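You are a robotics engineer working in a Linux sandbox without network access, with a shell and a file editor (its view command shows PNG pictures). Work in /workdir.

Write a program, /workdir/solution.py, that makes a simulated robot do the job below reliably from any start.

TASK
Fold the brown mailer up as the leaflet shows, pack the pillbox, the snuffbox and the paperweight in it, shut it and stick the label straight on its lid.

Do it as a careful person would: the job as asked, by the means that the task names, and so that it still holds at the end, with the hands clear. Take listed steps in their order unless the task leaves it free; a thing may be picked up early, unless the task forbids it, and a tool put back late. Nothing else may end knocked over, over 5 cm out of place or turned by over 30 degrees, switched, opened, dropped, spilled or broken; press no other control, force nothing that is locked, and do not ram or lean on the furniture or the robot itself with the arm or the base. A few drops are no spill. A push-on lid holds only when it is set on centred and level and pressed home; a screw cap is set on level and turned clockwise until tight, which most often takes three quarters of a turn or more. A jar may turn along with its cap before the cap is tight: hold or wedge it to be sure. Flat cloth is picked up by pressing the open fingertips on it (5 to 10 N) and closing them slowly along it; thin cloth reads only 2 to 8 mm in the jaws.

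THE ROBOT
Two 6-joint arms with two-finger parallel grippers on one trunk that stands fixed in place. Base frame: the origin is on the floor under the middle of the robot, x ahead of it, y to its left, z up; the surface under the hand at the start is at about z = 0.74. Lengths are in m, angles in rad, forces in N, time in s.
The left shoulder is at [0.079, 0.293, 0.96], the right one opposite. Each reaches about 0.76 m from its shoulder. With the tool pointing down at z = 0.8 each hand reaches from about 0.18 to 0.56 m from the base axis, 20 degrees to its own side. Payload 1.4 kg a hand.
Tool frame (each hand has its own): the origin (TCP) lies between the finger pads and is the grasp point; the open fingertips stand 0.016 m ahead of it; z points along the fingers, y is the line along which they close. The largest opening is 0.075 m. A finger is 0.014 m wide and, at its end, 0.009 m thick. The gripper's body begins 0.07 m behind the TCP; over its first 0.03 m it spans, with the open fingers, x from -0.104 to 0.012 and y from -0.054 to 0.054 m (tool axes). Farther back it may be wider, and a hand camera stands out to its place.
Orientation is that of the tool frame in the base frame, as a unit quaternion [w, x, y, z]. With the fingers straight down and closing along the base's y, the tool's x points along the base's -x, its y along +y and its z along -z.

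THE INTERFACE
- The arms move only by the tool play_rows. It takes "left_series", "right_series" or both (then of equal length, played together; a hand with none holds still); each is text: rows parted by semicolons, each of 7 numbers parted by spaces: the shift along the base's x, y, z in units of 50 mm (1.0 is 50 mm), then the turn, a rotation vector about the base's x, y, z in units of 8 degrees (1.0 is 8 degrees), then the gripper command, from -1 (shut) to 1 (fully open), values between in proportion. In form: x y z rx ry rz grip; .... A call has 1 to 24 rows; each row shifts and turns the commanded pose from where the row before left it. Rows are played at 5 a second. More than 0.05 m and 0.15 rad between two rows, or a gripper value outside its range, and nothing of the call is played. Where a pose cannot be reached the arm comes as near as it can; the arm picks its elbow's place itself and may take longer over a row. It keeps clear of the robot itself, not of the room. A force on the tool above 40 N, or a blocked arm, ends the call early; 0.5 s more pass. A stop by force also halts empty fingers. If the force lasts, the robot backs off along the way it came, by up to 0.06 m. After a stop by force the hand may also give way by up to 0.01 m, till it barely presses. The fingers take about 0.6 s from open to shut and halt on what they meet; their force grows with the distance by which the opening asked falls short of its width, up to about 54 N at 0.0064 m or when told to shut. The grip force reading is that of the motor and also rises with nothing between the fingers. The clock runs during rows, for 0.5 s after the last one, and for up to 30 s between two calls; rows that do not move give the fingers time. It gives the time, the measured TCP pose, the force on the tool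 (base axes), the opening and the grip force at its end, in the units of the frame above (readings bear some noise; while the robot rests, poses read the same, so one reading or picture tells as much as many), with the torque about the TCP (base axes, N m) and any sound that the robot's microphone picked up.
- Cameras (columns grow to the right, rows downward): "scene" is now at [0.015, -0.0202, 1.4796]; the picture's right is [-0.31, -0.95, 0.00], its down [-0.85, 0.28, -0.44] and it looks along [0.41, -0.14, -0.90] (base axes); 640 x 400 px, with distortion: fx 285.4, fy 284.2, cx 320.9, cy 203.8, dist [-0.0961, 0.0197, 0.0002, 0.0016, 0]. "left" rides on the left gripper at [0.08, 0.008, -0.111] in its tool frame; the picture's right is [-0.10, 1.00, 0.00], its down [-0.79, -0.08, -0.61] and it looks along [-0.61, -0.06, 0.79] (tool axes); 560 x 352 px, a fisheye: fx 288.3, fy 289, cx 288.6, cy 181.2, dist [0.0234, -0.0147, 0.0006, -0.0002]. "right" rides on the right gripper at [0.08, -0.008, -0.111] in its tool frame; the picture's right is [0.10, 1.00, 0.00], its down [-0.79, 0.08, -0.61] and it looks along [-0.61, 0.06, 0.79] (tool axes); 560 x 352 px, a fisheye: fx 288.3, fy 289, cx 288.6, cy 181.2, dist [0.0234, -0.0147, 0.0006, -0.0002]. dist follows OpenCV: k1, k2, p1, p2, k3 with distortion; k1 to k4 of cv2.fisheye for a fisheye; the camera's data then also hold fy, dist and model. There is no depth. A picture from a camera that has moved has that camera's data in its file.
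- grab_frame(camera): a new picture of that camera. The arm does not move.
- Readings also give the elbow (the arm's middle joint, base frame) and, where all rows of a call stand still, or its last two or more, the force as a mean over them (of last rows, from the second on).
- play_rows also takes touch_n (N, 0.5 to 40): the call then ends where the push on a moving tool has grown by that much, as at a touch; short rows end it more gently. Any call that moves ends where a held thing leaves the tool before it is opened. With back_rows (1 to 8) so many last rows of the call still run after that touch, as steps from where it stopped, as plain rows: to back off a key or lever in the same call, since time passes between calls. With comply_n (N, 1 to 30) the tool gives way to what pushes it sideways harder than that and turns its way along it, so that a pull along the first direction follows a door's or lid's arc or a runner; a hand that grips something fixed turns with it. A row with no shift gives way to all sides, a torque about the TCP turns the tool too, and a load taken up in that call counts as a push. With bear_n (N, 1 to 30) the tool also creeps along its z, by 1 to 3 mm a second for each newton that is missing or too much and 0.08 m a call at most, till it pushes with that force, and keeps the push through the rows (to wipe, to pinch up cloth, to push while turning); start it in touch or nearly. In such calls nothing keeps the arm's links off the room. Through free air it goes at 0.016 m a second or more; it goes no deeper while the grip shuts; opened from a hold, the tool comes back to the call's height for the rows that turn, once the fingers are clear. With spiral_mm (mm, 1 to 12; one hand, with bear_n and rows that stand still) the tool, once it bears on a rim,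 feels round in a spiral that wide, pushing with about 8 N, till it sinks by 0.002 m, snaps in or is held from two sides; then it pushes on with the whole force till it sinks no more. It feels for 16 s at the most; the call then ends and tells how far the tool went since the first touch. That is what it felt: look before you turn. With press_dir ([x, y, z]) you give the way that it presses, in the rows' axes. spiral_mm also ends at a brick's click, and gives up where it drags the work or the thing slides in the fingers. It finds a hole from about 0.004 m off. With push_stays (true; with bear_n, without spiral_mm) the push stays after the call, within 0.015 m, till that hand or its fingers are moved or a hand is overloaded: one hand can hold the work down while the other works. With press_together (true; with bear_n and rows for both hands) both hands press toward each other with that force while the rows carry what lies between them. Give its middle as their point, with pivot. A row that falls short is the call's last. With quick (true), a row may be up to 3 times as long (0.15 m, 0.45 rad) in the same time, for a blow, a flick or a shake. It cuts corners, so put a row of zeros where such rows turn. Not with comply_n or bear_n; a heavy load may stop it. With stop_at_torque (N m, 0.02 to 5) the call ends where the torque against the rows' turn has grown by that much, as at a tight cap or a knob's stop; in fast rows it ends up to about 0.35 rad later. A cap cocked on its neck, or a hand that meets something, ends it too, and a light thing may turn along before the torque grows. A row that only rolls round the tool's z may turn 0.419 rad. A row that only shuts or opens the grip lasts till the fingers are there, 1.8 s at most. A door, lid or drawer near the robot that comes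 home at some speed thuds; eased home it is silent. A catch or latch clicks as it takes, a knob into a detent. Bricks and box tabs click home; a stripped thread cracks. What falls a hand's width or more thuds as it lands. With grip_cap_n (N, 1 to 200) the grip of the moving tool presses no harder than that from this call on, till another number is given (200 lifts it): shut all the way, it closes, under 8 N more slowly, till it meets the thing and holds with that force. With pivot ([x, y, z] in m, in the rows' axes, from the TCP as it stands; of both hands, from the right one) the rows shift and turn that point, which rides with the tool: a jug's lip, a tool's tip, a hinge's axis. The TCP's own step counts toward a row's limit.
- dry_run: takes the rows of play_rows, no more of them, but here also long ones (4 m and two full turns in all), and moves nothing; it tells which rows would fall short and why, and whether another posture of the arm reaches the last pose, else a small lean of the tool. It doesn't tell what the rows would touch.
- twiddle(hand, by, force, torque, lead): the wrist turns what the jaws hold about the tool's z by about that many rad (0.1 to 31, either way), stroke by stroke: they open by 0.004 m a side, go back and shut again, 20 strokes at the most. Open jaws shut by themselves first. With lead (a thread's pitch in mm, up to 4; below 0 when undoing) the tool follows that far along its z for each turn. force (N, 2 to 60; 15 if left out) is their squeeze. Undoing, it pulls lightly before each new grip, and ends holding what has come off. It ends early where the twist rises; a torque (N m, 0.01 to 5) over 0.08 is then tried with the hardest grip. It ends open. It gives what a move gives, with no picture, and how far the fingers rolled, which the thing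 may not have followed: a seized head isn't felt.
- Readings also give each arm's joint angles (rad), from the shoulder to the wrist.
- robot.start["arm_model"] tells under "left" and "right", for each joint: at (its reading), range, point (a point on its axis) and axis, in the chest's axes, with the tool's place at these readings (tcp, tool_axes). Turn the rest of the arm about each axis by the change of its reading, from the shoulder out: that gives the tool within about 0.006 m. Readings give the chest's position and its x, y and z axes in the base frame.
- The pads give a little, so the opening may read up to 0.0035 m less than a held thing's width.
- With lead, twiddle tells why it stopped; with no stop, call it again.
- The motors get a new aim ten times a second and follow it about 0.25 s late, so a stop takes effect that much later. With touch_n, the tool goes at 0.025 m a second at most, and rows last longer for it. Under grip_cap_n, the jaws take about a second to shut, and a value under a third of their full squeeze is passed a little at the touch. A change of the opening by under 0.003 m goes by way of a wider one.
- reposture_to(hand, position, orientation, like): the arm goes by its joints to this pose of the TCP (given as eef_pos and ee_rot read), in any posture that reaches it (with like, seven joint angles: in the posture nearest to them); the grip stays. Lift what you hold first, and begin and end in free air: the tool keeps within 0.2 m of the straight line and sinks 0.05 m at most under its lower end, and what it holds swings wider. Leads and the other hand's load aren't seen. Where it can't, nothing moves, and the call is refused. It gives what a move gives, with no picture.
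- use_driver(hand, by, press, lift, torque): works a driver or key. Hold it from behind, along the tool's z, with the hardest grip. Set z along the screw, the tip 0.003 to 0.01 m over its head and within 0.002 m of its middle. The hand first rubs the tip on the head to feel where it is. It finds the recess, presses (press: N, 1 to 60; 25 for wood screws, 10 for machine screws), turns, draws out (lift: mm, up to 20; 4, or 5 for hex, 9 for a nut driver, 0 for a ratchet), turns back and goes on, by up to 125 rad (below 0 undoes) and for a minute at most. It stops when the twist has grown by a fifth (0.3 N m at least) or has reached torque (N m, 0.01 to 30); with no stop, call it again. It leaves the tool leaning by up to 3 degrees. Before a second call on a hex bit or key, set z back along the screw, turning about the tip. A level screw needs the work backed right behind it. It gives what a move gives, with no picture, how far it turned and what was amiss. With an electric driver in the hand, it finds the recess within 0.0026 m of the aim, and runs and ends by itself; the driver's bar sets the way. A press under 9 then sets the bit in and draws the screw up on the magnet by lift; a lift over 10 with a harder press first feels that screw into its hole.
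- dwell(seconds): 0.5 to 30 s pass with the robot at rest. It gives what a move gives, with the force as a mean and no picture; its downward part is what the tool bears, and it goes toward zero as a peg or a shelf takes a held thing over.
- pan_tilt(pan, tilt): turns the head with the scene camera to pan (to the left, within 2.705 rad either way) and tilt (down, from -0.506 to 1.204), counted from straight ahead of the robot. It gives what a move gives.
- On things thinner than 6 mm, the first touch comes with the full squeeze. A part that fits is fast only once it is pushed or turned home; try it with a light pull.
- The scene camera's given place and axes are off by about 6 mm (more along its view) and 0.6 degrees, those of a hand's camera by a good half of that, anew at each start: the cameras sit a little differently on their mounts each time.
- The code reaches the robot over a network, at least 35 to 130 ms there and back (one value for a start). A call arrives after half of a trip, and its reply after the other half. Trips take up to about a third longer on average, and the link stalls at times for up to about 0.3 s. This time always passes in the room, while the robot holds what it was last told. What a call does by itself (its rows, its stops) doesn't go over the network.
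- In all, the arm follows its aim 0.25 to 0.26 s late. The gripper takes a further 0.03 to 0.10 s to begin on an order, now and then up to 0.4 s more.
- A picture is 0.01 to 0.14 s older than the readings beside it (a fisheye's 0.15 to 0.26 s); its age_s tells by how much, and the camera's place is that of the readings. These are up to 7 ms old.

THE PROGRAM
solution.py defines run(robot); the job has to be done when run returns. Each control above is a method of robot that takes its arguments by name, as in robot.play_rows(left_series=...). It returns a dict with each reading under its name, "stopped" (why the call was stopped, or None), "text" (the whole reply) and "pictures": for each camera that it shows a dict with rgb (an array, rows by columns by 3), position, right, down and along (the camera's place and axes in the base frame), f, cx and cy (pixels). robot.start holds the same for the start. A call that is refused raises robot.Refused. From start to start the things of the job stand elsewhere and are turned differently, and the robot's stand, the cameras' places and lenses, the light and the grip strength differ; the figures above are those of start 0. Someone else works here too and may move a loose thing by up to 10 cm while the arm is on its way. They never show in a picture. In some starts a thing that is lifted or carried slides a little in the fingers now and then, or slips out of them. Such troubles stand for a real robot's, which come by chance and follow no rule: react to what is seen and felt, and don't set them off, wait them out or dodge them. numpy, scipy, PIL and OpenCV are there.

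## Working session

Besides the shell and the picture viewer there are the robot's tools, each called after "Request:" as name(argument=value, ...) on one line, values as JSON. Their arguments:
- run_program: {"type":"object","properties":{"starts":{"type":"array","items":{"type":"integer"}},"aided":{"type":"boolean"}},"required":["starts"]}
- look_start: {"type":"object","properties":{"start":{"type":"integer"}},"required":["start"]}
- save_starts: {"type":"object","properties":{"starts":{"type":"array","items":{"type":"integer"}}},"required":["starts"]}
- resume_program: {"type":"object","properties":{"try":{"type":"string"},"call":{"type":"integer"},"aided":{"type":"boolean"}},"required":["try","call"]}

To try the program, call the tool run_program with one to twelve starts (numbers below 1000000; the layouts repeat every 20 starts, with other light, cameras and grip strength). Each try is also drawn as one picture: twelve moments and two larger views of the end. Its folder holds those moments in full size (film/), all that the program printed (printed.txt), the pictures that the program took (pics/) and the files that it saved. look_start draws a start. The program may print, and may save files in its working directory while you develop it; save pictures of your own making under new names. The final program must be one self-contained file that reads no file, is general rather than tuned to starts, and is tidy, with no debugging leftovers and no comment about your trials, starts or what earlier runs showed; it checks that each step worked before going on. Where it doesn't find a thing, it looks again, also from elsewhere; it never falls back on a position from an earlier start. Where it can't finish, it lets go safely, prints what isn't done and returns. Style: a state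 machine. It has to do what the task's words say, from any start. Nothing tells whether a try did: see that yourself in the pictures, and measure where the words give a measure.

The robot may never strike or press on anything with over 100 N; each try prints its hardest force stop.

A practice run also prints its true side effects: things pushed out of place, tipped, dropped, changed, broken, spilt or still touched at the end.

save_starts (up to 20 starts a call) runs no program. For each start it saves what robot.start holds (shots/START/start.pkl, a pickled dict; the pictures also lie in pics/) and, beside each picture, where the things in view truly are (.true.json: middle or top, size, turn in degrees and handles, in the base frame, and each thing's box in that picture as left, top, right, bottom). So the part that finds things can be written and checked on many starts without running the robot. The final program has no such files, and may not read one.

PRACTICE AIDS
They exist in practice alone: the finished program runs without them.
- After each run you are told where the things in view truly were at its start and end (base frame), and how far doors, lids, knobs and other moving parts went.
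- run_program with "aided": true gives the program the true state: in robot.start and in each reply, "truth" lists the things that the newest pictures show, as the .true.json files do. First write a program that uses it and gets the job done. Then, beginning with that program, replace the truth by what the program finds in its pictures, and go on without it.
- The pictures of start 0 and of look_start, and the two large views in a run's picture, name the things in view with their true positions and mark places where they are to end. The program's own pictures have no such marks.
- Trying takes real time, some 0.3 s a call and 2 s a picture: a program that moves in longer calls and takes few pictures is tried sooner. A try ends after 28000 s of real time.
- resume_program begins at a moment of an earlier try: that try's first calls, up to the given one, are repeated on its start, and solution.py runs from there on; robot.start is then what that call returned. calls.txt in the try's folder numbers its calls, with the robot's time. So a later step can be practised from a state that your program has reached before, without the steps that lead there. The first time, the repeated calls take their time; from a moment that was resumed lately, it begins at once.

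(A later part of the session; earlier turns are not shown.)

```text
truly, parts that move: brown mailer front wall turns from 90 (shut) to 0 (open) degrees: 0 at the start, 0 to 0 on the way, 0 at the end; brown mailer right outer wall turns from 90 (shut) to 0 (open) degrees: -0 at the start, -0 to -0 on the way, -0 at the end; brown mailer back wall turns from 90 (shut) to 0 (open) degrees: -0 at the start, -0 to -0 on the way, -0 at the end; brown mailer right front ear turns from 90 (shut) to 0 (open) degrees: -0 at the start, -0 to -0 on the way, -0 at the end; brown mailer left inner wall turns from 90 (shut) to 0 (open) degrees: -0 at the start, -0 to -0 on the way, -0 at the end; brown mailer right wall top turns from 90 (shut) to 0 (open) degrees: -0 at the start, -0 to -0 on the way, -0 at the end; brown mailer right back ear turns from 90 (shut) to 0 (open) degrees: 0 at the start, 0 to 0 on the way, 0 at the end; brown mailer left wall top turns from 90 (shut) to 0 (open) degrees: -0 at the start, -0 to -0 on the way, -0 at the end
FAILURE clear_table could not clear the table
end t=211 cpu=41  | (318.0 -81.9 8.9)

start 61: the program ran to its end; ended at 960 s after 517 calls; force stops 0; side effects: none; picture: runs/089_start61/film.png
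truly, at the start (base frame, m): brown mailer middle [0.332, 0.015, 0.741], turned -101.0 degrees; pillbox middle [0.419, 0.37, 0.751], turned -180.0 degrees; brown mailer inside top [0.336, 0.014, 0.743], turned -101.0 degrees; snuffbox middle [0.407, 0.28, 0.751], turned 41.0 degrees; paperweight middle [0.547, 0.294, 0.751], turned 164.0 degrees; label middle [0.478, -0.236, 0.815], turned -115.0 degrees; brown mailer front wall middle [0.254, 0.03, 0.741], turned to 0.0 degrees (shut 90.0, open 0.0); brown mailer right front ear middle [0.234, -0.086, 0.741], turned to -0.0 degrees (shut 90.0, open 0.0); brown mailer right outer wall middle [0.308, -0.109, 0.741], turned to -0.0 degrees (shut 90.0, open 0.0); brown mailer right wall top middle [0.303, -0.139, 0.741], turned to -0.0 degrees (shut 90.0, open 0.0); brown mailer back wall middle [0.41, 0.0, 0.741], turned to -0.0 degrees (shut 90.0, open 0.0); brown mailer right back ear middle [0.386, -0.115, 0.741], turned to 0.0 degrees (shut 90.0, open 0.0); brown mailer right inner wall middle [0.297, -0.169, 0.741], turned to 0.0 degrees (shut 90.0, open 0.0); brown mailer left front ear middle [0.277, 0.145, 0.741], turned to -0.0 degrees (shut 90.0, open 0.0); brown mailer left outer wall middle [0.355, 0.139, 0.741], turned to -0.0 degrees (shut 90.0, open 0.0); brown mailer left inner wall middle [0.366, 0.199, 0.741], turned to -0.0 degrees (shut 90.0, open 0.0)
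truly, at the end (base frame, m): brown mailer middle [0.412, 0.138, 0.741], turned -90.0 degrees; pillbox middle [0.472, 0.461, 0.751], turned 180.0 degrees; brown mailer inside top [0.416, 0.138, 0.743], turned -90.0 degrees; snuffbox middle [0.551, 0.461, 0.751], turned 75.0 degrees; paperweight middle [0.395, 0.462, 0.751], turned 164.0 degrees; label middle [0.478, -0.236, 0.815], turned -115.0 degrees; brown mailer left lid wing middle [0.472, 0.244, 0.847], turned to -0.4 degrees (shut 90.0, open 0.0); brown mailer right inner wall middle [0.411, 0.029, 0.802], turned to 75.4 degrees (shut 90.0, open 0.0); brown mailer right wall top middle [0.411, 0.005, 0.788], turned to 30.3 degrees (shut 90.0, open 0.0); brown mailer right lid wing middle [0.484, 0.035, 0.846], turned to -42.1 degrees (shut 90.0, open 0.0); brown mailer tuck flap middle [0.476, 0.137, 0.92], turned to 0.0 degrees (shut 90.0, open 0.0); brown mailer right front ear middle [0.381, 0.042, 0.769], turned to 88.1 degrees (shut 90.0, open 0.0); brown mailer left front ear middle [0.382, 0.234, 0.769], turned to 87.3 degrees (shut 90.0, open 0.0); brown mailer right outer wall middle [0.411, 0.022, 0.763], turned to 52.0 degrees (shut 90.0, open 0.0); brown mailer right back ear middle [0.443, 0.041, 0.77], turned to 85.9 degrees (shut 90.0, open 0.0); brown mailer left back ear middle [0.444, 0.234, 0.77], turned to 86.8 degrees (shut 90.0, open 0.0)
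truly, parts that move: brown mailer front wall turns from 90 (shut) to 0 (open) degrees: 0 at the start, 0 to 146.6 on the way, 87.2 at the end; brown mailer right front ear turns from 90 (shut) to 0 (open) degrees: -0 at the start, -23.2 to 152.3 on the way, 88.1 at the end; brown mailer right outer wall turns from 90 (shut) to 0 (open) degrees: -0 at the start, -0 to 90.7 on the way, 52 at the end; brown mailer right wall top turns from 90 (shut) to 0 (open) degrees: -0 at the start, -6.1 to 65.1 on the way, 30.3 at the end; brown mailer back wall turns from 90 (shut) to 0 (open) degrees: -0 at the start, -0 to 150.4 on the way, 84.8 at the end; brown mailer right back ear turns from 90 (shut) to 0 (open) degrees: 0 at the start, -42.6 to 147.4 on the way, 85.9 at the end; brown mailer right inner wall turns from 90 (shut) to 0 (open) degrees: 0 at the start, 0 to 128.7 on the way, 75.4 at the end; brown mailer left front ear turns from 90 (shut) to 0 (open) degrees: -0 at the start, -23.2 to 151.3 on the way, 87.3 at the end
FAILURE fold_sides could not roll in the right wall
end t=960 cpu=101 F=87 B=85 lid=2 LFe=87 LBe=87 RFe=88 RBe=86 Rw=-42 Ro=52 Rt=30 Ri=75 | (412.0 137.7 -0.5)

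start 69: the program ran to its end; ended at 867 s after 421 calls; force stops 0; side effects: none; picture: runs/089_start69/film.png
truly, at the start (base frame, m): brown mailer middle [0.344, 0.06, 0.741], turned -75.0 degrees; pillbox middle [0.632, 0.274, 0.751], turned 78.0 degrees; brown mailer inside top [0.348, 0.061, 0.743], turned -75.0 degrees; snuffbox middle [0.359, 0.376, 0.751], turned 16.0 degrees; paperweight middle [0.433, 0.281, 0.751], turned -127.0 degrees; label middle [0.403, -0.24, 0.815], turned -123.0 degrees; brown mailer right front ear middle [0.299, -0.073, 0.741], turned to -0.0 degrees (shut 90.0, open 0.0); brown mailer front wall middle [0.268, 0.04, 0.741], turned to 0.0 degrees (shut 90.0, open 0.0); brown mailer right outer wall middle [0.376, -0.062, 0.741], turned to -0.0 degrees (shut 90.0, open 0.0); brown mailer right wall top middle [0.384, -0.092, 0.741], turned to -0.0 degrees (shut 90.0, open 0.0); brown mailer right inner wall middle [0.392, -0.121, 0.741], turned to 0.0 degrees (shut 90.0, open 0.0); brown mailer left front ear middle [0.239, 0.154, 0.741], turned to -0.0 degrees (shut 90.0, open 0.0); brown mailer right back ear middle [0.449, -0.034, 0.741], turned to 0.0 degrees (shut 90.0, open 0.0); brown mailer back wall middle [0.421, 0.08, 0.741], turned to -0.0 degrees (shut 90.0, open 0.0); brown mailer left inner wall middle [0.296, 0.241, 0.741], turned to -0.0 degrees (shut 90.0, open 0.0); brown mailer left wall top middle [0.304, 0.212, 0.741], turned to -0.0 degrees (shut 90.0, open 0.0)
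truly, at the end (base frame, m): brown mailer middle [0.42, 0.115, 0.741], turned -93.0 degrees; pillbox middle [0.54, 0.458, 0.751], turned 78.0 degrees; brown mailer inside top [0.424, 0.114, 0.743], turned -93.0 degrees; snuffbox middle [0.462, 0.459, 0.751], turned 75.0 degrees; paperweight middle [0.388, 0.456, 0.751], turned -128.0 degrees; label middle [0.403, -0.24, 0.815], turned -123.0 degrees; brown mailer right lid wing middle [0.47, 0.005, 0.847], turned to 1.0 degrees (shut 90.0, open 0.0); brown mailer left lid wing middle [0.483, 0.218, 0.847], turned to 0.2 degrees (shut 90.0, open 0.0); brown mailer right inner wall middle [0.411, -0.032, 0.788], turned to 3.2 degrees (shut 90.0, open 0.0); brown mailer tuck flap middle [0.482, 0.111, 0.92], turned to -1.3 degrees (shut 90.0, open 0.0); brown mailer right front ear middle [0.383, 0.02, 0.769], turned to 85.0 degrees (shut 90.0, open 0.0); brown mailer left front ear middle [0.395, 0.211, 0.769], turned to 91.0 degrees (shut 90.0, open 0.0); brown mailer right wall top middle [0.411, -0.036, 0.758], turned to 81.9 degrees (shut 90.0, open 0.0); brown mailer left back ear middle [0.456, 0.209, 0.768], turned to 86.6 degrees (shut 90.0, open 0.0); brown mailer right back ear middle [0.445, 0.018, 0.768], turned to 90.3 degrees (shut 90.0, open 0.0); brown mailer right outer wall middle [0.413, -0.01, 0.748], turned to 13.7 degrees (shut 90.0, open 0.0)
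truly, parts that move: brown mailer right front ear turns from 90 (shut) to 0 (open) degrees: -0 at the start, -21.6 to 146.5 on the way, 85 at the end; brown mailer front wall turns from 90 (shut) to 0 (open) degrees: 0 at the start, 0 to 146 on the way, 86.2 at the end; brown mailer right outer wall turns from 90 (shut) to 0 (open) degrees: -0 at the start, -0.1 to 35.5 on the way, 13.7 at the end; brown mailer right wall top turns from 90 (shut) to 0 (open) degrees: -0 at the start, -0.5 to 139.7 on the way, 81.9 at the end; brown mailer right inner wall turns from 90 (shut) to 0 (open) degrees: 0 at the start, 0 to 15.2 on the way, 3.2 at the end; brown mailer left front ear turns from 90 (shut) to 0 (open) degrees: -0 at the start, -21.6 to 156.6 on the way, 91 at the end; brown mailer right back ear turns from 90 (shut) to 0 (open) degrees: 0 at the start, -42.8 to 152.3 on the way, 90.3 at the end; brown mailer back wall turns from 90 (shut) to 0 (open) degrees: -0 at the start, -0 to 150.1 on the way, 87.7 at the end
FAILURE fold_sides could not roll in the right wall
end t=867 cpu=85 F=86 B=88 lid=-1 tuck=-1 LFe=91 LBe=87 RFe=85 RBe=90 Rw=1 Ro=14 Rt=82 Ri=3 | (420.0 115.0 -3.4)

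start 73: the program ran to its end; ended at 1116 s after 536 calls; force stops 2, the hardest at 40 N; side effects: none; picture: runs/089_start73/film.png
truly, at the start (base frame, m): brown mailer middle [0.31, 0.014, 0.741], turned -106.0 degrees; pillbox middle [0.23, 0.329, 0.751], turned -107.0 degrees; brown mailer inside top [0.314, 0.013, 0.743], turned -106.0 degrees; snuffbox middle [0.422, 0.371, 0.751], turned -162.0 degrees; paperweight middle [0.48, 0.26, 0.751], turned -49.0 degrees; label middle [0.393, -0.31, 0.815], turned -72.0 degrees; brown mailer right outer wall middle [0.276, -0.108, 0.741], turned to -0.0 degrees (shut 90.0, open 0.0); brown mailer right front ear middle [0.204, -0.078, 0.741], turned to -0.0 degrees (shut 90.0, open 0.0); brown mailer front wall middle [0.235, 0.035, 0.741], turned to 0.0 degrees (shut 90.0, open 0.0); brown mailer right wall top middle [0.268, -0.137, 0.741], turned to -0.0 degrees (shut 90.0, open 0.0); brown mailer right back ear middle [0.353, -0.12, 0.741], turned to 0.0 degrees (shut 90.0, open 0.0); brown mailer back wall middle [0.387, -0.008, 0.741], turned to -0.0 degrees (shut 90.0, open 0.0); brown mailer left inner wall middle [0.361, 0.194, 0.741], turned to -0.0 degrees (shut 90.0, open 0.0); brown mailer right inner wall middle [0.26, -0.166, 0.741], turned to 0.0 degrees (shut 90.0, open 0.0); brown mailer left wall top middle [0.353, 0.165, 0.741], turned to -0.0 degrees (shut 90.0, open 0.0); brown mailer left outer wall middle [0.345, 0.135, 0.741], turned to -0.0 degrees (shut 90.0, open 0.0)
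truly, at the end (base frame, m): label middle [0.437, -0.04, 0.796], turned -61.0 degrees; label feeder middle [0.436, -0.296, 0.777], turned -72.0 degrees; brown mailer left wall top middle [0.375, 0.066, 0.797], turned to 86.1 degrees (shut 90.0, open 0.0); brown mailer left outer wall middle [0.374, 0.068, 0.769], turned to 89.5 degrees (shut 90.0, open 0.0); brown mailer left inner wall middle [0.377, 0.062, 0.77], turned to 93.1 degrees (shut 90.0, open 0.0); brown mailer left lid wing middle [0.38, 0.059, 0.774], turned to 88.9 degrees (shut 90.0, open 0.0); brown mailer right wall top middle [0.468, -0.101, 0.797], turned to 87.0 degrees (shut 90.0, open 0.0); brown mailer right outer wall middle [0.47, -0.103, 0.769], turned to 89.5 degrees (shut 90.0, open 0.0); brown mailer right inner wall middle [0.466, -0.097, 0.77], turned to 92.2 degrees (shut 90.0, open 0.0); brown mailer right lid wing middle [0.465, -0.093, 0.774], turned to 88.9 degrees (shut 90.0, open 0.0)
truly, parts that move: brown mailer right outer wall turns from 90 (shut) to 0 (open) degrees: -0 at the start, -0 to 90.5 on the way, 89.5 at the end; brown mailer right front ear turns from 90 (shut) to 0 (open) degrees: -0 at the start, -27.8 to 151.4 on the way, 89.4 at the end; brown mailer front wall turns from 90 (shut) to 0 (open) degrees: 0 at the start, 0 to 148.3 on the way, 89 at the end; brown mailer right wall top turns from 90 (shut) to 0 (open) degrees: -0 at the start, -0.4 to 99.5 on the way, 87 at the end; brown mailer right back ear turns from 90 (shut) to 0 (open) degrees: 0 at the start, -45.2 to 150.7 on the way, 89.4 at the end; brown mailer back wall turns from 90 (shut) to 0 (open) degrees: -0 at the start, -0 to 127.5 on the way, 91.4 at the end; brown mailer left inner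 wall turns from 90 (shut) to 0 (open) degrees: -0 at the start, -0 to 107.4 on the way, 93.1 at the end; brown mailer right inner wall turns from 90 (shut) to 0 (open) degrees: 0 at the start, 0 to 111.5 on the way, 92.2 at the end
end t=1115 cpu=98 F=89 B=91 lid=91 tuck=88 Lw=89 Rw=89 | (421.7 -17.5 29.2)

start 74: the program ran to its end; ended at 1119 s after 597 calls; force stops 2, the hardest at 40 N; side effects: none; picture: runs/089_start74/film.png
truly, at the start (base frame, m): brown mailer middle [0.208, 0.09, 0.741], turned -90.0 degrees; pillbox middle [0.218, 0.499, 0.751], turned -69.0 degrees; brown mailer inside top [0.212, 0.09, 0.743], turned -90.0 degrees; snuffbox middle [0.355, 0.329, 0.751], turned 148.0 degrees; paperweight middle [0.376, 0.444, 0.751], turned 172.0 degrees; label middle [0.334, -0.255, 0.815], turned -115.0 degrees; brown mailer right back ear middle [0.285, -0.027, 0.741], turned to 0.0 degrees (shut 90.0, open 0.0); brown mailer right outer wall middle [0.208, -0.036, 0.741], turned to -0.0 degrees (shut 90.0, open 0.0); brown mailer back wall middle [0.287, 0.09, 0.741], turned to -0.0 degrees (shut 90.0, open 0.0); brown mailer right lid wing middle [0.365, -0.017, 0.741], turned to 0.0 degrees (shut 90.0, open 0.0); brown mailer right wall top middle [0.208, -0.067, 0.741], turned to -0.0 degrees (shut 90.0, open 0.0); brown mailer right inner wall middle [0.208, -0.097, 0.741], turned to 0.0 degrees (shut 90.0, open 0.0); brown mailer lid middle [0.364, 0.09, 0.741], turned to -0.0 degrees (shut 90.0, open 0.0); brown mailer right front ear middle [0.13, -0.027, 0.741], turned to -0.0 degrees (shut 90.0, open 0.0); brown mailer front wall middle [0.129, 0.09, 0.741], turned to -0.0 degrees (shut 90.0, open 0.0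); brown mailer tuck flap middle [0.438, 0.09, 0.741], turned to -0.0 degrees (shut 90.0, open 0.0)
truly, at the end (base frame, m): label middle [0.434, -0.02, 0.796], turned -65.0 degrees; label feeder middle [0.376, -0.275, 0.777], turned -115.0 degrees; brown mailer left wall top middle [0.377, 0.089, 0.797], turned to 83.8 degrees (shut 90.0, open 0.0); brown mailer left outer wall middle [0.376, 0.091, 0.769], turned to 89.5 degrees (shut 90.0, open 0.0); brown mailer left inner wall middle [0.379, 0.085, 0.771], turned to 95.4 degrees (shut 90.0, open 0.0); brown mailer left lid wing middle [0.382, 0.082, 0.774], turned to 88.9 degrees (shut 90.0, open 0.0); brown mailer right wall top middle [0.465, -0.081, 0.797], turned to 82.3 degrees (shut 90.0, open 0.0); brown mailer right outer wall middle [0.467, -0.083, 0.769], turned to 89.5 degrees (shut 90.0, open 0.0); brown mailer right inner wall middle [0.463, -0.077, 0.771], turned to 96.8 degrees (shut 90.0, open 0.0); brown mailer right lid wing middle [0.462, -0.073, 0.774], turned to 88.9 degrees (shut 90.0, open 0.0)
truly, parts that move: brown mailer right back ear turns from 90 (shut) to 0 (open) degrees: 0 at the start, -44.5 to 146.1 on the way, 89.4 at the end; brown mailer right outer wall turns from 90 (shut) to 0 (open) degrees: -0 at the start, -0.1 to 90.5 on the way, 89.5 at the end; brown mailer back wall turns from 90 (shut) to 0 (open) degrees: -0 at the start, -0 to 150.7 on the way, 91.4 at the end; brown mailer right lid wing turns from 90 (shut) to 0 (open) degrees: 0 at the start, -0.3 to 143.7 on the way, 88.9 at the end; brown mailer right wall top turns from 90 (shut) to 0 (open) degrees: -0 at the start, -0.5 to 99.3 on the way, 82.3 at the end; brown mailer right inner wall turns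 from 90 (shut) to 0 (open) degrees: 0 at the start, -0.1 to 110.2 on the way, 96.8 at the end; brown mailer lid turns from 90 (shut) to 0 (open) degrees: -0 at the start, -1.8 to 95.8 on the way, 91.2 at the end; brown mailer right front ear turns from 90 (shut) to 0 (open) degrees: -0 at the start, -27 to 146.7 on the way, 89.4 at the end
end t=1119 cpu=112 F=89 B=91 lid=91 tuck=88 Lw=89 Rw=89 | (421.2 4.0 27.5)

start 65: the program ran to its end; ended at 1042 s after 520 calls; force stops 0; side effects: none; picture: runs/089_start65/film.png
truly, at the start (base frame, m): brown mailer middle [0.257, -0.151, 0.741], turned -115.0 degrees; pillbox middle [0.526, 0.141, 0.751], turned 35.0 degrees; brown mailer inside top [0.26, -0.153, 0.743], turned -115.0 degrees; snuffbox middle [0.26, 0.148, 0.751], turned 128.0 degrees; paperweight middle [0.482, 0.062, 0.751], turned 169.0 degrees; label middle [0.345, -0.448, 0.815], turned -75.0 degrees; brown mailer back wall middle [0.329, -0.184, 0.741], turned to -0.0 degrees (shut 90.0, open 0.0); brown mailer right back ear middle [0.278, -0.29, 0.741], turned to 0.0 degrees (shut 90.0, open 0.0); brown mailer front wall middle [0.185, -0.118, 0.741], turned to 0.0 degrees (shut 90.0, open 0.0); brown mailer right outer wall middle [0.204, -0.265, 0.741], turned to -0.0 degrees (shut 90.0, open 0.0); brown mailer lid middle [0.399, -0.217, 0.741], turned to -0.0 degrees (shut 90.0, open 0.0); brown mailer left back ear middle [0.377, -0.077, 0.741], turned to 0.0 degrees (shut 90.0, open 0.0); brown mailer right wall top middle [0.191, -0.293, 0.741], turned to -0.0 degrees (shut 90.0, open 0.0); brown mailer left outer wall middle [0.31, -0.037, 0.741], turned to -0.0 degrees (shut 90.0, open 0.0); brown mailer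 right front ear middle [0.137, -0.225, 0.741], turned to -0.0 degrees (shut 90.0, open 0.0); brown mailer right lid wing middle [0.354, -0.314, 0.741], turned to 0.0 degrees (shut 90.0, open 0.0)
truly, at the end (base frame, m): brown mailer middle [0.389, -0.012, 0.741], turned -76.0 degrees; snuffbox middle [0.38, -0.013, 0.754], turned 105.0 degrees; label middle [0.401, -0.042, 0.825], turned -78.0 degrees; brown mailer right lid wing middle [0.407, -0.098, 0.804], turned to 88.0 degrees (shut 90.0, open 0.0); brown mailer left lid wing middle [0.363, 0.072, 0.804], turned to 88.0 degrees (shut 90.0, open 0.0); brown mailer right wall top middle [0.413, -0.104, 0.797], turned to 81.3 degrees (shut 90.0, open 0.0); brown mailer left wall top middle [0.365, 0.08, 0.797], turned to 81.8 degrees (shut 90.0, open 0.0); brown mailer tuck flap middle [0.334, -0.026, 0.833], turned to 62.4 degrees (shut 90.0, open 0.0); brown mailer right outer wall middle [0.413, -0.108, 0.769], turned to 89.5 degrees (shut 90.0, open 0.0); brown mailer left outer wall middle [0.364, 0.083, 0.769], turned to 89.5 degrees (shut 90.0, open 0.0); brown mailer lid middle [0.395, -0.01, 0.821], turned to 58.9 degrees (shut 90.0, open 0.0); brown mailer front wall middle [0.338, -0.025, 0.769], turned to 87.7 degrees (shut 90.0, open 0.0); label feeder middle [0.389, -0.436, 0.777], turned -75.0 degrees; leaflet middle [0.699, -0.042, 0.873], turned -86.0 degrees
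truly, parts that move: brown mailer back wall turns from 90 (shut) to 0 (open) degrees: -0 at the start, -0 to 152.9 on the way, 91.4 at the end; brown mailer right back ear turns from 90 (shut) to 0 (open) degrees: 0 at the start, -51.9 to 153.7 on the way, 89.5 at the end; brown mailer front wall turns from 90 (shut) to 0 (open) degrees: 0 at the start, 0 to 147.4 on the way, 87.7 at the end; brown mailer right outer wall turns from 90 (shut) to 0 (open) degrees: -0 at the start, -0.1 to 90.5 on the way, 89.5 at the end; brown mailer lid turns from 90 (shut) to 0 (open) degrees: -0 at the start, -1.8 to 93.3 on the way, 58.9 at the end; brown mailer left back ear turns from 90 (shut) to 0 (open) degrees: 0 at the start, -52.6 to 154.8 on the way, 89.5 at the end; brown mailer right wall top turns from 90 (shut) to 0 (open) degrees: -0 at the start, -0.5 to 98.6 on the way, 81.3 at the end; brown mailer left outer wall turns from 90 (shut) to 0 (open) degrees: -0 at the start, -0.1 to 90.5 on the way, 89.5 at the end
FAILURE check_parcel the label is not seen lying straight on the lid
end t=1041 cpu=98 F=88 B=91 lid=59 tuck=62 Lw=88 Rw=88 | (388.8 -12.1 14.5)

start 67: the program ran to its end; ended at 1067 s after 522 calls; force stops 0; side effects: none; picture: runs/089_start67/film.png
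truly, at the start (base frame, m): brown mailer middle [0.3, -0.03, 0.741], turned -94.0 degrees; pillbox middle [0.383, 0.213, 0.751], turned -12.0 degrees; brown mailer inside top [0.304, -0.03, 0.743], turned -94.0 degrees; snuffbox middle [0.431, 0.354, 0.751], turned -105.0 degrees; paperweight middle [0.268, 0.238, 0.751], turned 43.0 degrees; label middle [0.389, -0.351, 0.815], turned -97.0 degrees; brown mailer right outer wall middle [0.29, -0.155, 0.741], turned to -0.0 degrees (shut 90.0, open 0.0); brown mailer right back ear middle [0.368, -0.152, 0.741], turned to 0.0 degrees (shut 90.0, open 0.0); brown mailer right wall top middle [0.288, -0.186, 0.741], turned to -0.0 degrees (shut 90.0, open 0.0); brown mailer right inner wall middle [0.286, -0.216, 0.741], turned to 0.0 degrees (shut 90.0, open 0.0); brown mailer left inner wall middle [0.313, 0.157, 0.741], turned to -0.0 degrees (shut 90.0, open 0.0); brown mailer back wall middle [0.379, -0.035, 0.741], turned to -0.0 degrees (shut 90.0, open 0.0); brown mailer right front ear middle [0.214, -0.141, 0.741], turned to -0.0 degrees (shut 90.0, open 0.0); brown mailer left wall top middle [0.311, 0.127, 0.741], turned to -0.0 degrees (shut 90.0, open 0.0); brown mailer left outer wall middle [0.309, 0.096, 0.741], turned to -0.0 degrees (shut 90.0, open 0.0); brown mailer left front ear middle [0.231, 0.093, 0.741], turned to -0.0 degrees (shut 90.0, open 0.0)
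truly, at the end (base frame, m): brown mailer middle [0.405, 0.007, 0.741], turned -61.0 degrees; label middle [0.389, -0.351, 0.815], turned -97.0 degrees; brown mailer lid middle [0.405, 0.007, 0.802], turned to 82.7 degrees (shut 90.0, open 0.0); brown mailer tuck flap middle [0.361, -0.017, 0.783], turned to 94.2 degrees (shut 90.0, open 0.0); brown mailer right wall top middle [0.45, -0.077, 0.797], turned to 87.2 degrees (shut 90.0, open 0.0); brown mailer front wall middle [0.357, -0.019, 0.769], turned to 83.7 degrees (shut 90.0, open 0.0); brown mailer right front ear middle [0.422, -0.092, 0.77], turned to 89.4 degrees (shut 90.0, open 0.0); brown mailer right inner wall middle [0.449, -0.073, 0.77], turned to 92.0 degrees (shut 90.0, open 0.0); brown mailer right outer wall middle [0.452, -0.08, 0.769], turned to 89.5 degrees (shut 90.0, open 0.0); brown mailer back wall middle [0.45, 0.031, 0.769], turned to 91.4 degrees (shut 90.0, open 0.0); brown mailer left wall top middle [0.359, 0.091, 0.797], turned to 81.9 degrees (shut 90.0, open 0.0); brown mailer left lid wing middle [0.361, 0.083, 0.782], turned to 88.7 degrees (shut 90.0, open 0.0); brown mailer left inner wall middle [0.361, 0.087, 0.771], turned to 97.3 degrees (shut 90.0, open 0.0); brown mailer left front ear middle [0.331, 0.075, 0.77], turned to 89.7 degrees (shut 90.0, open 0.0); brown mailer left outer wall middle [0.358, 0.094, 0.769], turned to 89.5 degrees (shut 90.0, open 0.0); label feeder middle [0.434, -0.356, 0.777], turned -97.0 degrees
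truly, parts that move: brown mailer right outer wall turns from 90 (shut) to 0 (open) degrees: -0 at the start, -0.1 to 90.6 on the way, 89.5 at the end; brown mailer right back ear turns from 90 (shut) to 0 (open) degrees: 0 at the start, -52.4 to 151.6 on the way, 89.4 at the end; brown mailer right wall top turns from 90 (shut) to 0 (open) degrees: -0 at the start, -0.5 to 99.2 on the way, 87.2 at the end; brown mailer right inner wall turns from 90 (shut) to 0 (open) degrees: 0 at the start, -0.6 to 112 on the way, 92 at the end; brown mailer left inner wall turns from 90 (shut) to 0 (open) degrees: -0 at the start, -0 to 109.7 on the way, 97.3 at the end; brown mailer back wall turns from 90 (shut) to 0 (open) degrees: -0 at the start, -0 to 153.6 on the way, 91.4 at the end; brown mailer right front ear turns from 90 (shut) to 0 (open) degrees: -0 at the start, -28.3 to 149 on the way, 89.4 at the end; brown mailer left wall top turns from 90 (shut) to 0 (open) degrees: -0 at the start, -0.9 to 99.1 on the way, 81.9 at the end
FAILURE take_label could not take the label
end t=1067 cpu=100 F=84 B=91 lid=83 tuck=94 Lw=89 Rw=89 | (405.0 7.0 28.5)

start 68: the program ran to its end; ended at 1089 s after 574 calls; force stops 0; side effects: parcel box back is still touched; parcel box flap is still touched; picture: runs/089_start68/film.png
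truly, at the start (base frame, m): brown mailer middle [0.278, -0.121, 0.741], turned -88.0 degrees; pillbox middle [0.503, 0.223, 0.751], turned 82.0 degrees; brown mailer inside top [0.282, -0.121, 0.743], turned -88.0 degrees; snuffbox middle [0.347, 0.216, 0.751], turned 85.0 degrees; paperweight middle [0.428, 0.123, 0.751], turned 178.0 degrees; label middle [0.48, -0.33, 0.815], turned -111.0 degrees; brown mailer back wall middle [0.357, -0.119, 0.741], turned to -0.0 degrees (shut 90.0, open 0.0); brown mailer front wall middle [0.199, -0.123, 0.741], turned to -0.0 degrees (shut 90.0, open 0.0); brown mailer left back ear middle [0.353, -0.002, 0.741], turned to 0.0 degrees (shut 90.0, open 0.0); brown mailer lid middle [0.435, -0.117, 0.741], turned to -0.0 degrees (shut 90.0, open 0.0); brown mailer left outer wall middle [0.275, 0.005, 0.741], turned to -0.0 degrees (shut 90.0, open 0.0); brown mailer right back ear middle [0.359, -0.236, 0.741], turned to 0.0 degrees (shut 90.0, open 0.0); brown mailer right outer wall middle [0.282, -0.247, 0.741], turned to -0.0 degrees (shut 90.0, open 0.0); brown mailer left wall top middle [0.274, 0.036, 0.741], turned to -0.0 degrees (shut 90.0, open 0.0); brown mailer left front ear middle [0.197, -0.006, 0.741], turned to -0.0 degrees (shut 90.0, open 0.0); brown mailer left lid wing middle [0.432, -0.01, 0.741], turned to 0.0 degrees (shut 90.0, open 0.0)
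truly, at the end (base frame, m): brown mailer middle [0.366, 0.031, 0.741], turned -100.0 degrees; pillbox middle [0.363, -0.031, 0.754], turned 78.0 degrees; brown mailer inside top [0.37, 0.03, 0.743], turned -100.0 degrees; snuffbox middle [0.348, 0.034, 0.754], turned 78.0 degrees; paperweight middle [0.379, 0.099, 0.754], turned -161.0 degrees; label middle [0.48, -0.33, 0.815], turned -111.0 degrees; brown mailer back wall middle [0.417, 0.022, 0.769], turned to 89.9 degrees (shut 90.0, open 0.0); brown mailer tuck flap middle [0.334, 0.036, 0.859], turned to 84.4 degrees (shut 90.0, open 0.0); brown mailer lid middle [0.385, 0.027, 0.835], turned to 40.5 degrees (shut 90.0, open 0.0); brown mailer right lid wing middle [0.355, -0.057, 0.822], turned to 86.9 degrees (shut 90.0, open 0.0); brown mailer left inner wall middle [0.382, 0.121, 0.77], turned to 94.7 degrees (shut 90.0, open 0.0); brown mailer front wall middle [0.316, 0.04, 0.769], turned to 91.2 degrees (shut 90.0, open 0.0); brown mailer right inner wall middle [0.351, -0.059, 0.77], turned to 94.8 degrees (shut 90.0, open 0.0); brown mailer right wall top middle [0.35, -0.063, 0.797], turned to 84.4 degrees (shut 90.0, open 0.0); brown mailer left outer wall middle [0.383, 0.128, 0.769], turned to 89.5 degrees (shut 90.0, open 0.0); brown mailer right outer wall middle [0.349, -0.066, 0.769], turned to 89.5 degrees (shut 90.0, open 0.0)
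truly, parts that move: brown mailer back wall turns from 90 (shut) to 0 (open) degrees: -0 at the start, -0 to 150.9 on the way, 89.9 at the end; brown mailer front wall turns from 90 (shut) to 0 (open) degrees: -0 at the start, -0 to 146.9 on the way, 91.2 at the end; brown mailer left back ear turns from 90 (shut) to 0 (open) degrees: 0 at the start, -45.5 to 147.4 on the way, 89.5 at the end; brown mailer lid turns from 90 (shut) to 0 (open) degrees: -0 at the start, -1.8 to 62 on the way, 40.5 at the end; brown mailer left outer wall turns from 90 (shut) to 0 (open) degrees: -0 at the start, -0.1 to 90.7 on the way, 89.5 at the end; brown mailer right back ear turns from 90 (shut) to 0 (open) degrees: 0 at the start, -44.2 to 146 on the way, 89.5 at the end; brown mailer right outer wall turns from 90 (shut) to 0 (open) degrees: -0 at the start, -0 to 90.7 on the way, 89.5 at the end; brown mailer left wall top turns from 90 (shut) to 0 (open) degrees: -0 at the start, -0.8 to 98.9 on the way, 84.5 at the end
FAILURE shut_lid could not go on: the right hand cannot reach 
end t=1088 cpu=97 F=91 B=90 lid=40 tuck=84 Lw=85 Rw=87 | (366.2 31.0 -9.9)

start 78: the program ran to its end; ended at 1055 s after 523 calls; force stops 1, the hardest at 40 N; side effects: none; picture: runs/089_start78/film.png
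truly, at the start (base frame, m): brown mailer middle [0.366, 0.024, 0.741], turned -88.0 degrees; pillbox middle [0.281, 0.282, 0.751], turned 143.0 degrees; brown mailer inside top [0.37, 0.024, 0.743], turned -88.0 degrees; snuffbox middle [0.4, 0.284, 0.751], turned 130.0 degrees; paperweight middle [0.48, 0.285, 0.751], turned 120.0 degrees; label middle [0.505, -0.415, 0.815], turned -120.0 degrees; label feeder middle [0.545, -0.438, 0.777], turned -120.0 degrees; brown mailer left inner wall middle [0.358, 0.21, 0.741], turned to -0.0 degrees (shut 90.0, open 0.0); brown mailer left wall top middle [0.36, 0.18, 0.741], turned to -0.0 degrees (shut 90.0, open 0.0); brown mailer left outer wall middle [0.361, 0.15, 0.741], turned to -0.0 degrees (shut 90.0, open 0.0); brown mailer left front ear middle [0.284, 0.138, 0.741], turned to -0.0 degrees (shut 90.0, open 0.0); brown mailer left back ear middle [0.439, 0.144, 0.741], turned to 0.0 degrees (shut 90.0, open 0.0); brown mailer left lid wing middle [0.518, 0.137, 0.741], turned to 0.0 degrees (shut 90.0, open 0.0); brown mailer front wall middle [0.287, 0.02, 0.741], turned to 0.0 degrees (shut 90.0, open 0.0); brown mailer back wall middle [0.445, 0.027, 0.741], turned to -0.0 degrees (shut 90.0, open 0.0); brown mailer right inner wall middle [0.374, -0.163, 0.741], turned to 0.0 degrees (shut 90.0, open 0.0)
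truly, at the end (base frame, m): label middle [0.429, -0.017, 0.796], turned -62.0 degrees; label feeder middle [0.544, -0.438, 0.777], turned -120.0 degrees; brown mailer left wall top middle [0.369, 0.087, 0.797], turned to 83.0 degrees (shut 90.0, open 0.0); brown mailer left outer wall middle [0.367, 0.09, 0.769], turned to 89.5 degrees (shut 90.0, open 0.0); brown mailer left inner wall middle [0.371, 0.083, 0.771], turned to 96.2 degrees (shut 90.0, open 0.0); brown mailer left lid wing middle [0.373, 0.08, 0.774], turned to 88.9 degrees (shut 90.0, open 0.0); brown mailer left front ear middle [0.341, 0.071, 0.77], turned to 89.4 degrees (shut 90.0, open 0.0); brown mailer right front ear middle [0.433, -0.095, 0.77], turned to 89.4 degrees (shut 90.0, open 0.0); brown mailer right wall top middle [0.461, -0.08, 0.797], turned to 86.5 degrees (shut 90.0, open 0.0); brown mailer right outer wall middle [0.463, -0.083, 0.769], turned to 89.5 degrees (shut 90.0, open 0.0); brown mailer right inner wall middle [0.459, -0.077, 0.77], turned to 92.7 degrees (shut 90.0, open 0.0); brown mailer right lid wing middle [0.458, -0.073, 0.774], turned to 88.9 degrees (shut 90.0, open 0.0)
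truly, parts that move: brown mailer left inner wall turns from 90 (shut) to 0 (open) degrees: -0 at the start, -0 to 111.5 on the way, 96.2 at the end; brown mailer left wall top turns from 90 (shut) to 0 (open) degrees: -0 at the start, -0.8 to 98.3 on the way, 83 at the end; brown mailer left outer wall turns from 90 (shut) to 0 (open) degrees: -0 at the start, -0.1 to 90.7 on the way, 89.5 at the end; brown mailer left front ear turns from 90 (shut) to 0 (open) degrees: -0 at the start, -22.1 to 155.6 on the way, 89.4 at the end; brown mailer left back ear turns from 90 (shut) to 0 (open) degrees: 0 at the start, -46.1 to 151.5 on the way, 89.4 at the end; brown mailer left lid wing turns from 90 (shut) to 0 (open) degrees: 0 at the start, 0 to 143.1 on the way, 88.9 at the end; brown mailer front wall turns from 90 (shut) to 0 (open) degrees: 0 at the start, 0 to 146.1 on the way, 83.1 at the end; brown mailer back wall turns from 90 (shut) to 0 (open) degrees: -0 at the start, -0 to 150.9 on the way, 91.4 at the end
end t=1055 cpu=93 F=83 B=91 lid=91 tuck=88 Lw=89 Rw=89 | (415.0 3.3 28.9)

start 60: the program ran to its end; ended at 1128 s after 557 calls; force stops 0; side effects: none; picture: runs/089_start60/film.png
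truly, at the start (base frame, m): brown mailer middle [0.33, -0.073, 0.741], turned -83.0 degrees; pillbox middle [0.241, 0.11, 0.751], turned -53.0 degrees; brown mailer inside top [0.333, -0.073, 0.743], turned -83.0 degrees; snuffbox middle [0.573, 0.23, 0.751], turned 42.0 degrees; paperweight middle [0.346, 0.192, 0.751], turned 153.0 degrees; label middle [0.425, -0.435, 0.815], turned -109.0 degrees; brown mailer right outer wall middle [0.344, -0.198, 0.741], turned to -0.0 degrees (shut 90.0, open 0.0); brown mailer right wall top middle [0.348, -0.229, 0.741], turned to -0.0 degrees (shut 90.0, open 0.0); brown mailer right inner wall middle [0.351, -0.259, 0.741], turned to -0.0 degrees (shut 90.0, open 0.0); brown mailer right front ear middle [0.266, -0.199, 0.741], turned to -0.0 degrees (shut 90.0, open 0.0); brown mailer right back ear middle [0.42, -0.181, 0.741], turned to 0.0 degrees (shut 90.0, open 0.0); brown mailer front wall middle [0.251, -0.082, 0.742], turned to 0.0 degrees (shut 90.0, open 0.0); brown mailer back wall middle [0.408, -0.064, 0.741], turned to 0.0 degrees (shut 90.0, open 0.0); brown mailer right lid wing middle [0.498, -0.161, 0.742], turned to 0.0 degrees (shut 90.0, open 0.0); brown mailer lid middle [0.485, -0.055, 0.742], turned to 0.0 degrees (shut 90.0, open 0.0); brown mailer left outer wall middle [0.315, 0.052, 0.741], turned to -0.0 degrees (shut 90.0, open 0.0)
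truly, at the end (base frame, m): brown mailer middle [0.306, 0.024, 0.741], turned -108.0 degrees; snuffbox middle [0.305, 0.023, 0.754], turned 77.0 degrees; label middle [0.425, -0.435, 0.815], turned -109.0 degrees; brown mailer left lid wing middle [0.332, 0.108, 0.812], turned to 87.8 degrees (shut 90.0, open 0.0); brown mailer left wall top middle [0.337, 0.114, 0.797], turned to 81.0 degrees (shut 90.0, open 0.0); brown mailer tuck flap middle [0.26, 0.039, 0.844], turned to 71.3 degrees (shut 90.0, open 0.0); brown mailer right lid wing middle [0.277, -0.059, 0.812], turned to 87.8 degrees (shut 90.0, open 0.0); brown mailer left outer wall middle [0.338, 0.117, 0.769], turned to 89.6 degrees (shut 90.0, open 0.0); brown mailer right wall top middle [0.276, -0.067, 0.797], turned to 83.9 degrees (shut 90.0, open 0.0); brown mailer lid middle [0.317, 0.02, 0.827], turned to 50.8 degrees (shut 90.0, open 0.0); brown mailer right outer wall middle [0.275, -0.07, 0.769], turned to 89.5 degrees (shut 90.0, open 0.0); brown mailer front wall middle [0.258, 0.04, 0.769], turned to 90.9 degrees (shut 90.0, open 0.0)
truly, parts that move: brown mailer right outer wall turns from 90 (shut) to 0 (open) degrees: -0 at the start, -0 to 90.5 on the way, 89.5 at the end; brown mailer right wall top turns from 90 (shut) to 0 (open) degrees: -0 at the start, -0.5 to 99.4 on the way, 83.9 at the end; brown mailer right inner wall turns from 90 (shut) to 0 (open) degrees: -0 at the start, -0.3 to 109.5 on the way, 95.4 at the end; brown mailer right front ear turns from 90 (shut) to 0 (open) degrees: -0 at the start, -26.2 to 151.6 on the way, 89.4 at the end; brown mailer right back ear turns from 90 (shut) to 0 (open) degrees: 0 at the start, -49.1 to 154 on the way, 89.4 at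 the end; brown mailer front wall turns from 90 (shut) to 0 (open) degrees: 0 at the start, 0 to 147.6 on the way, 90.9 at the end; brown mailer back wall turns from 90 (shut) to 0 (open) degrees: 0 at the start, 0 to 151.6 on the way, 91.4 at the end; brown mailer right lid wing turns from 90 (shut) to 0 (open) degrees: 0 at the start, 0 to 143.2 on the way, 87.8 at the end
FAILURE shut_lid could not shut the lid
end t=1127 cpu=103 F=91 B=91 lid=51 tuck=71 Lw=88 Rw=88 | (306.3 23.7 -18.6)
```

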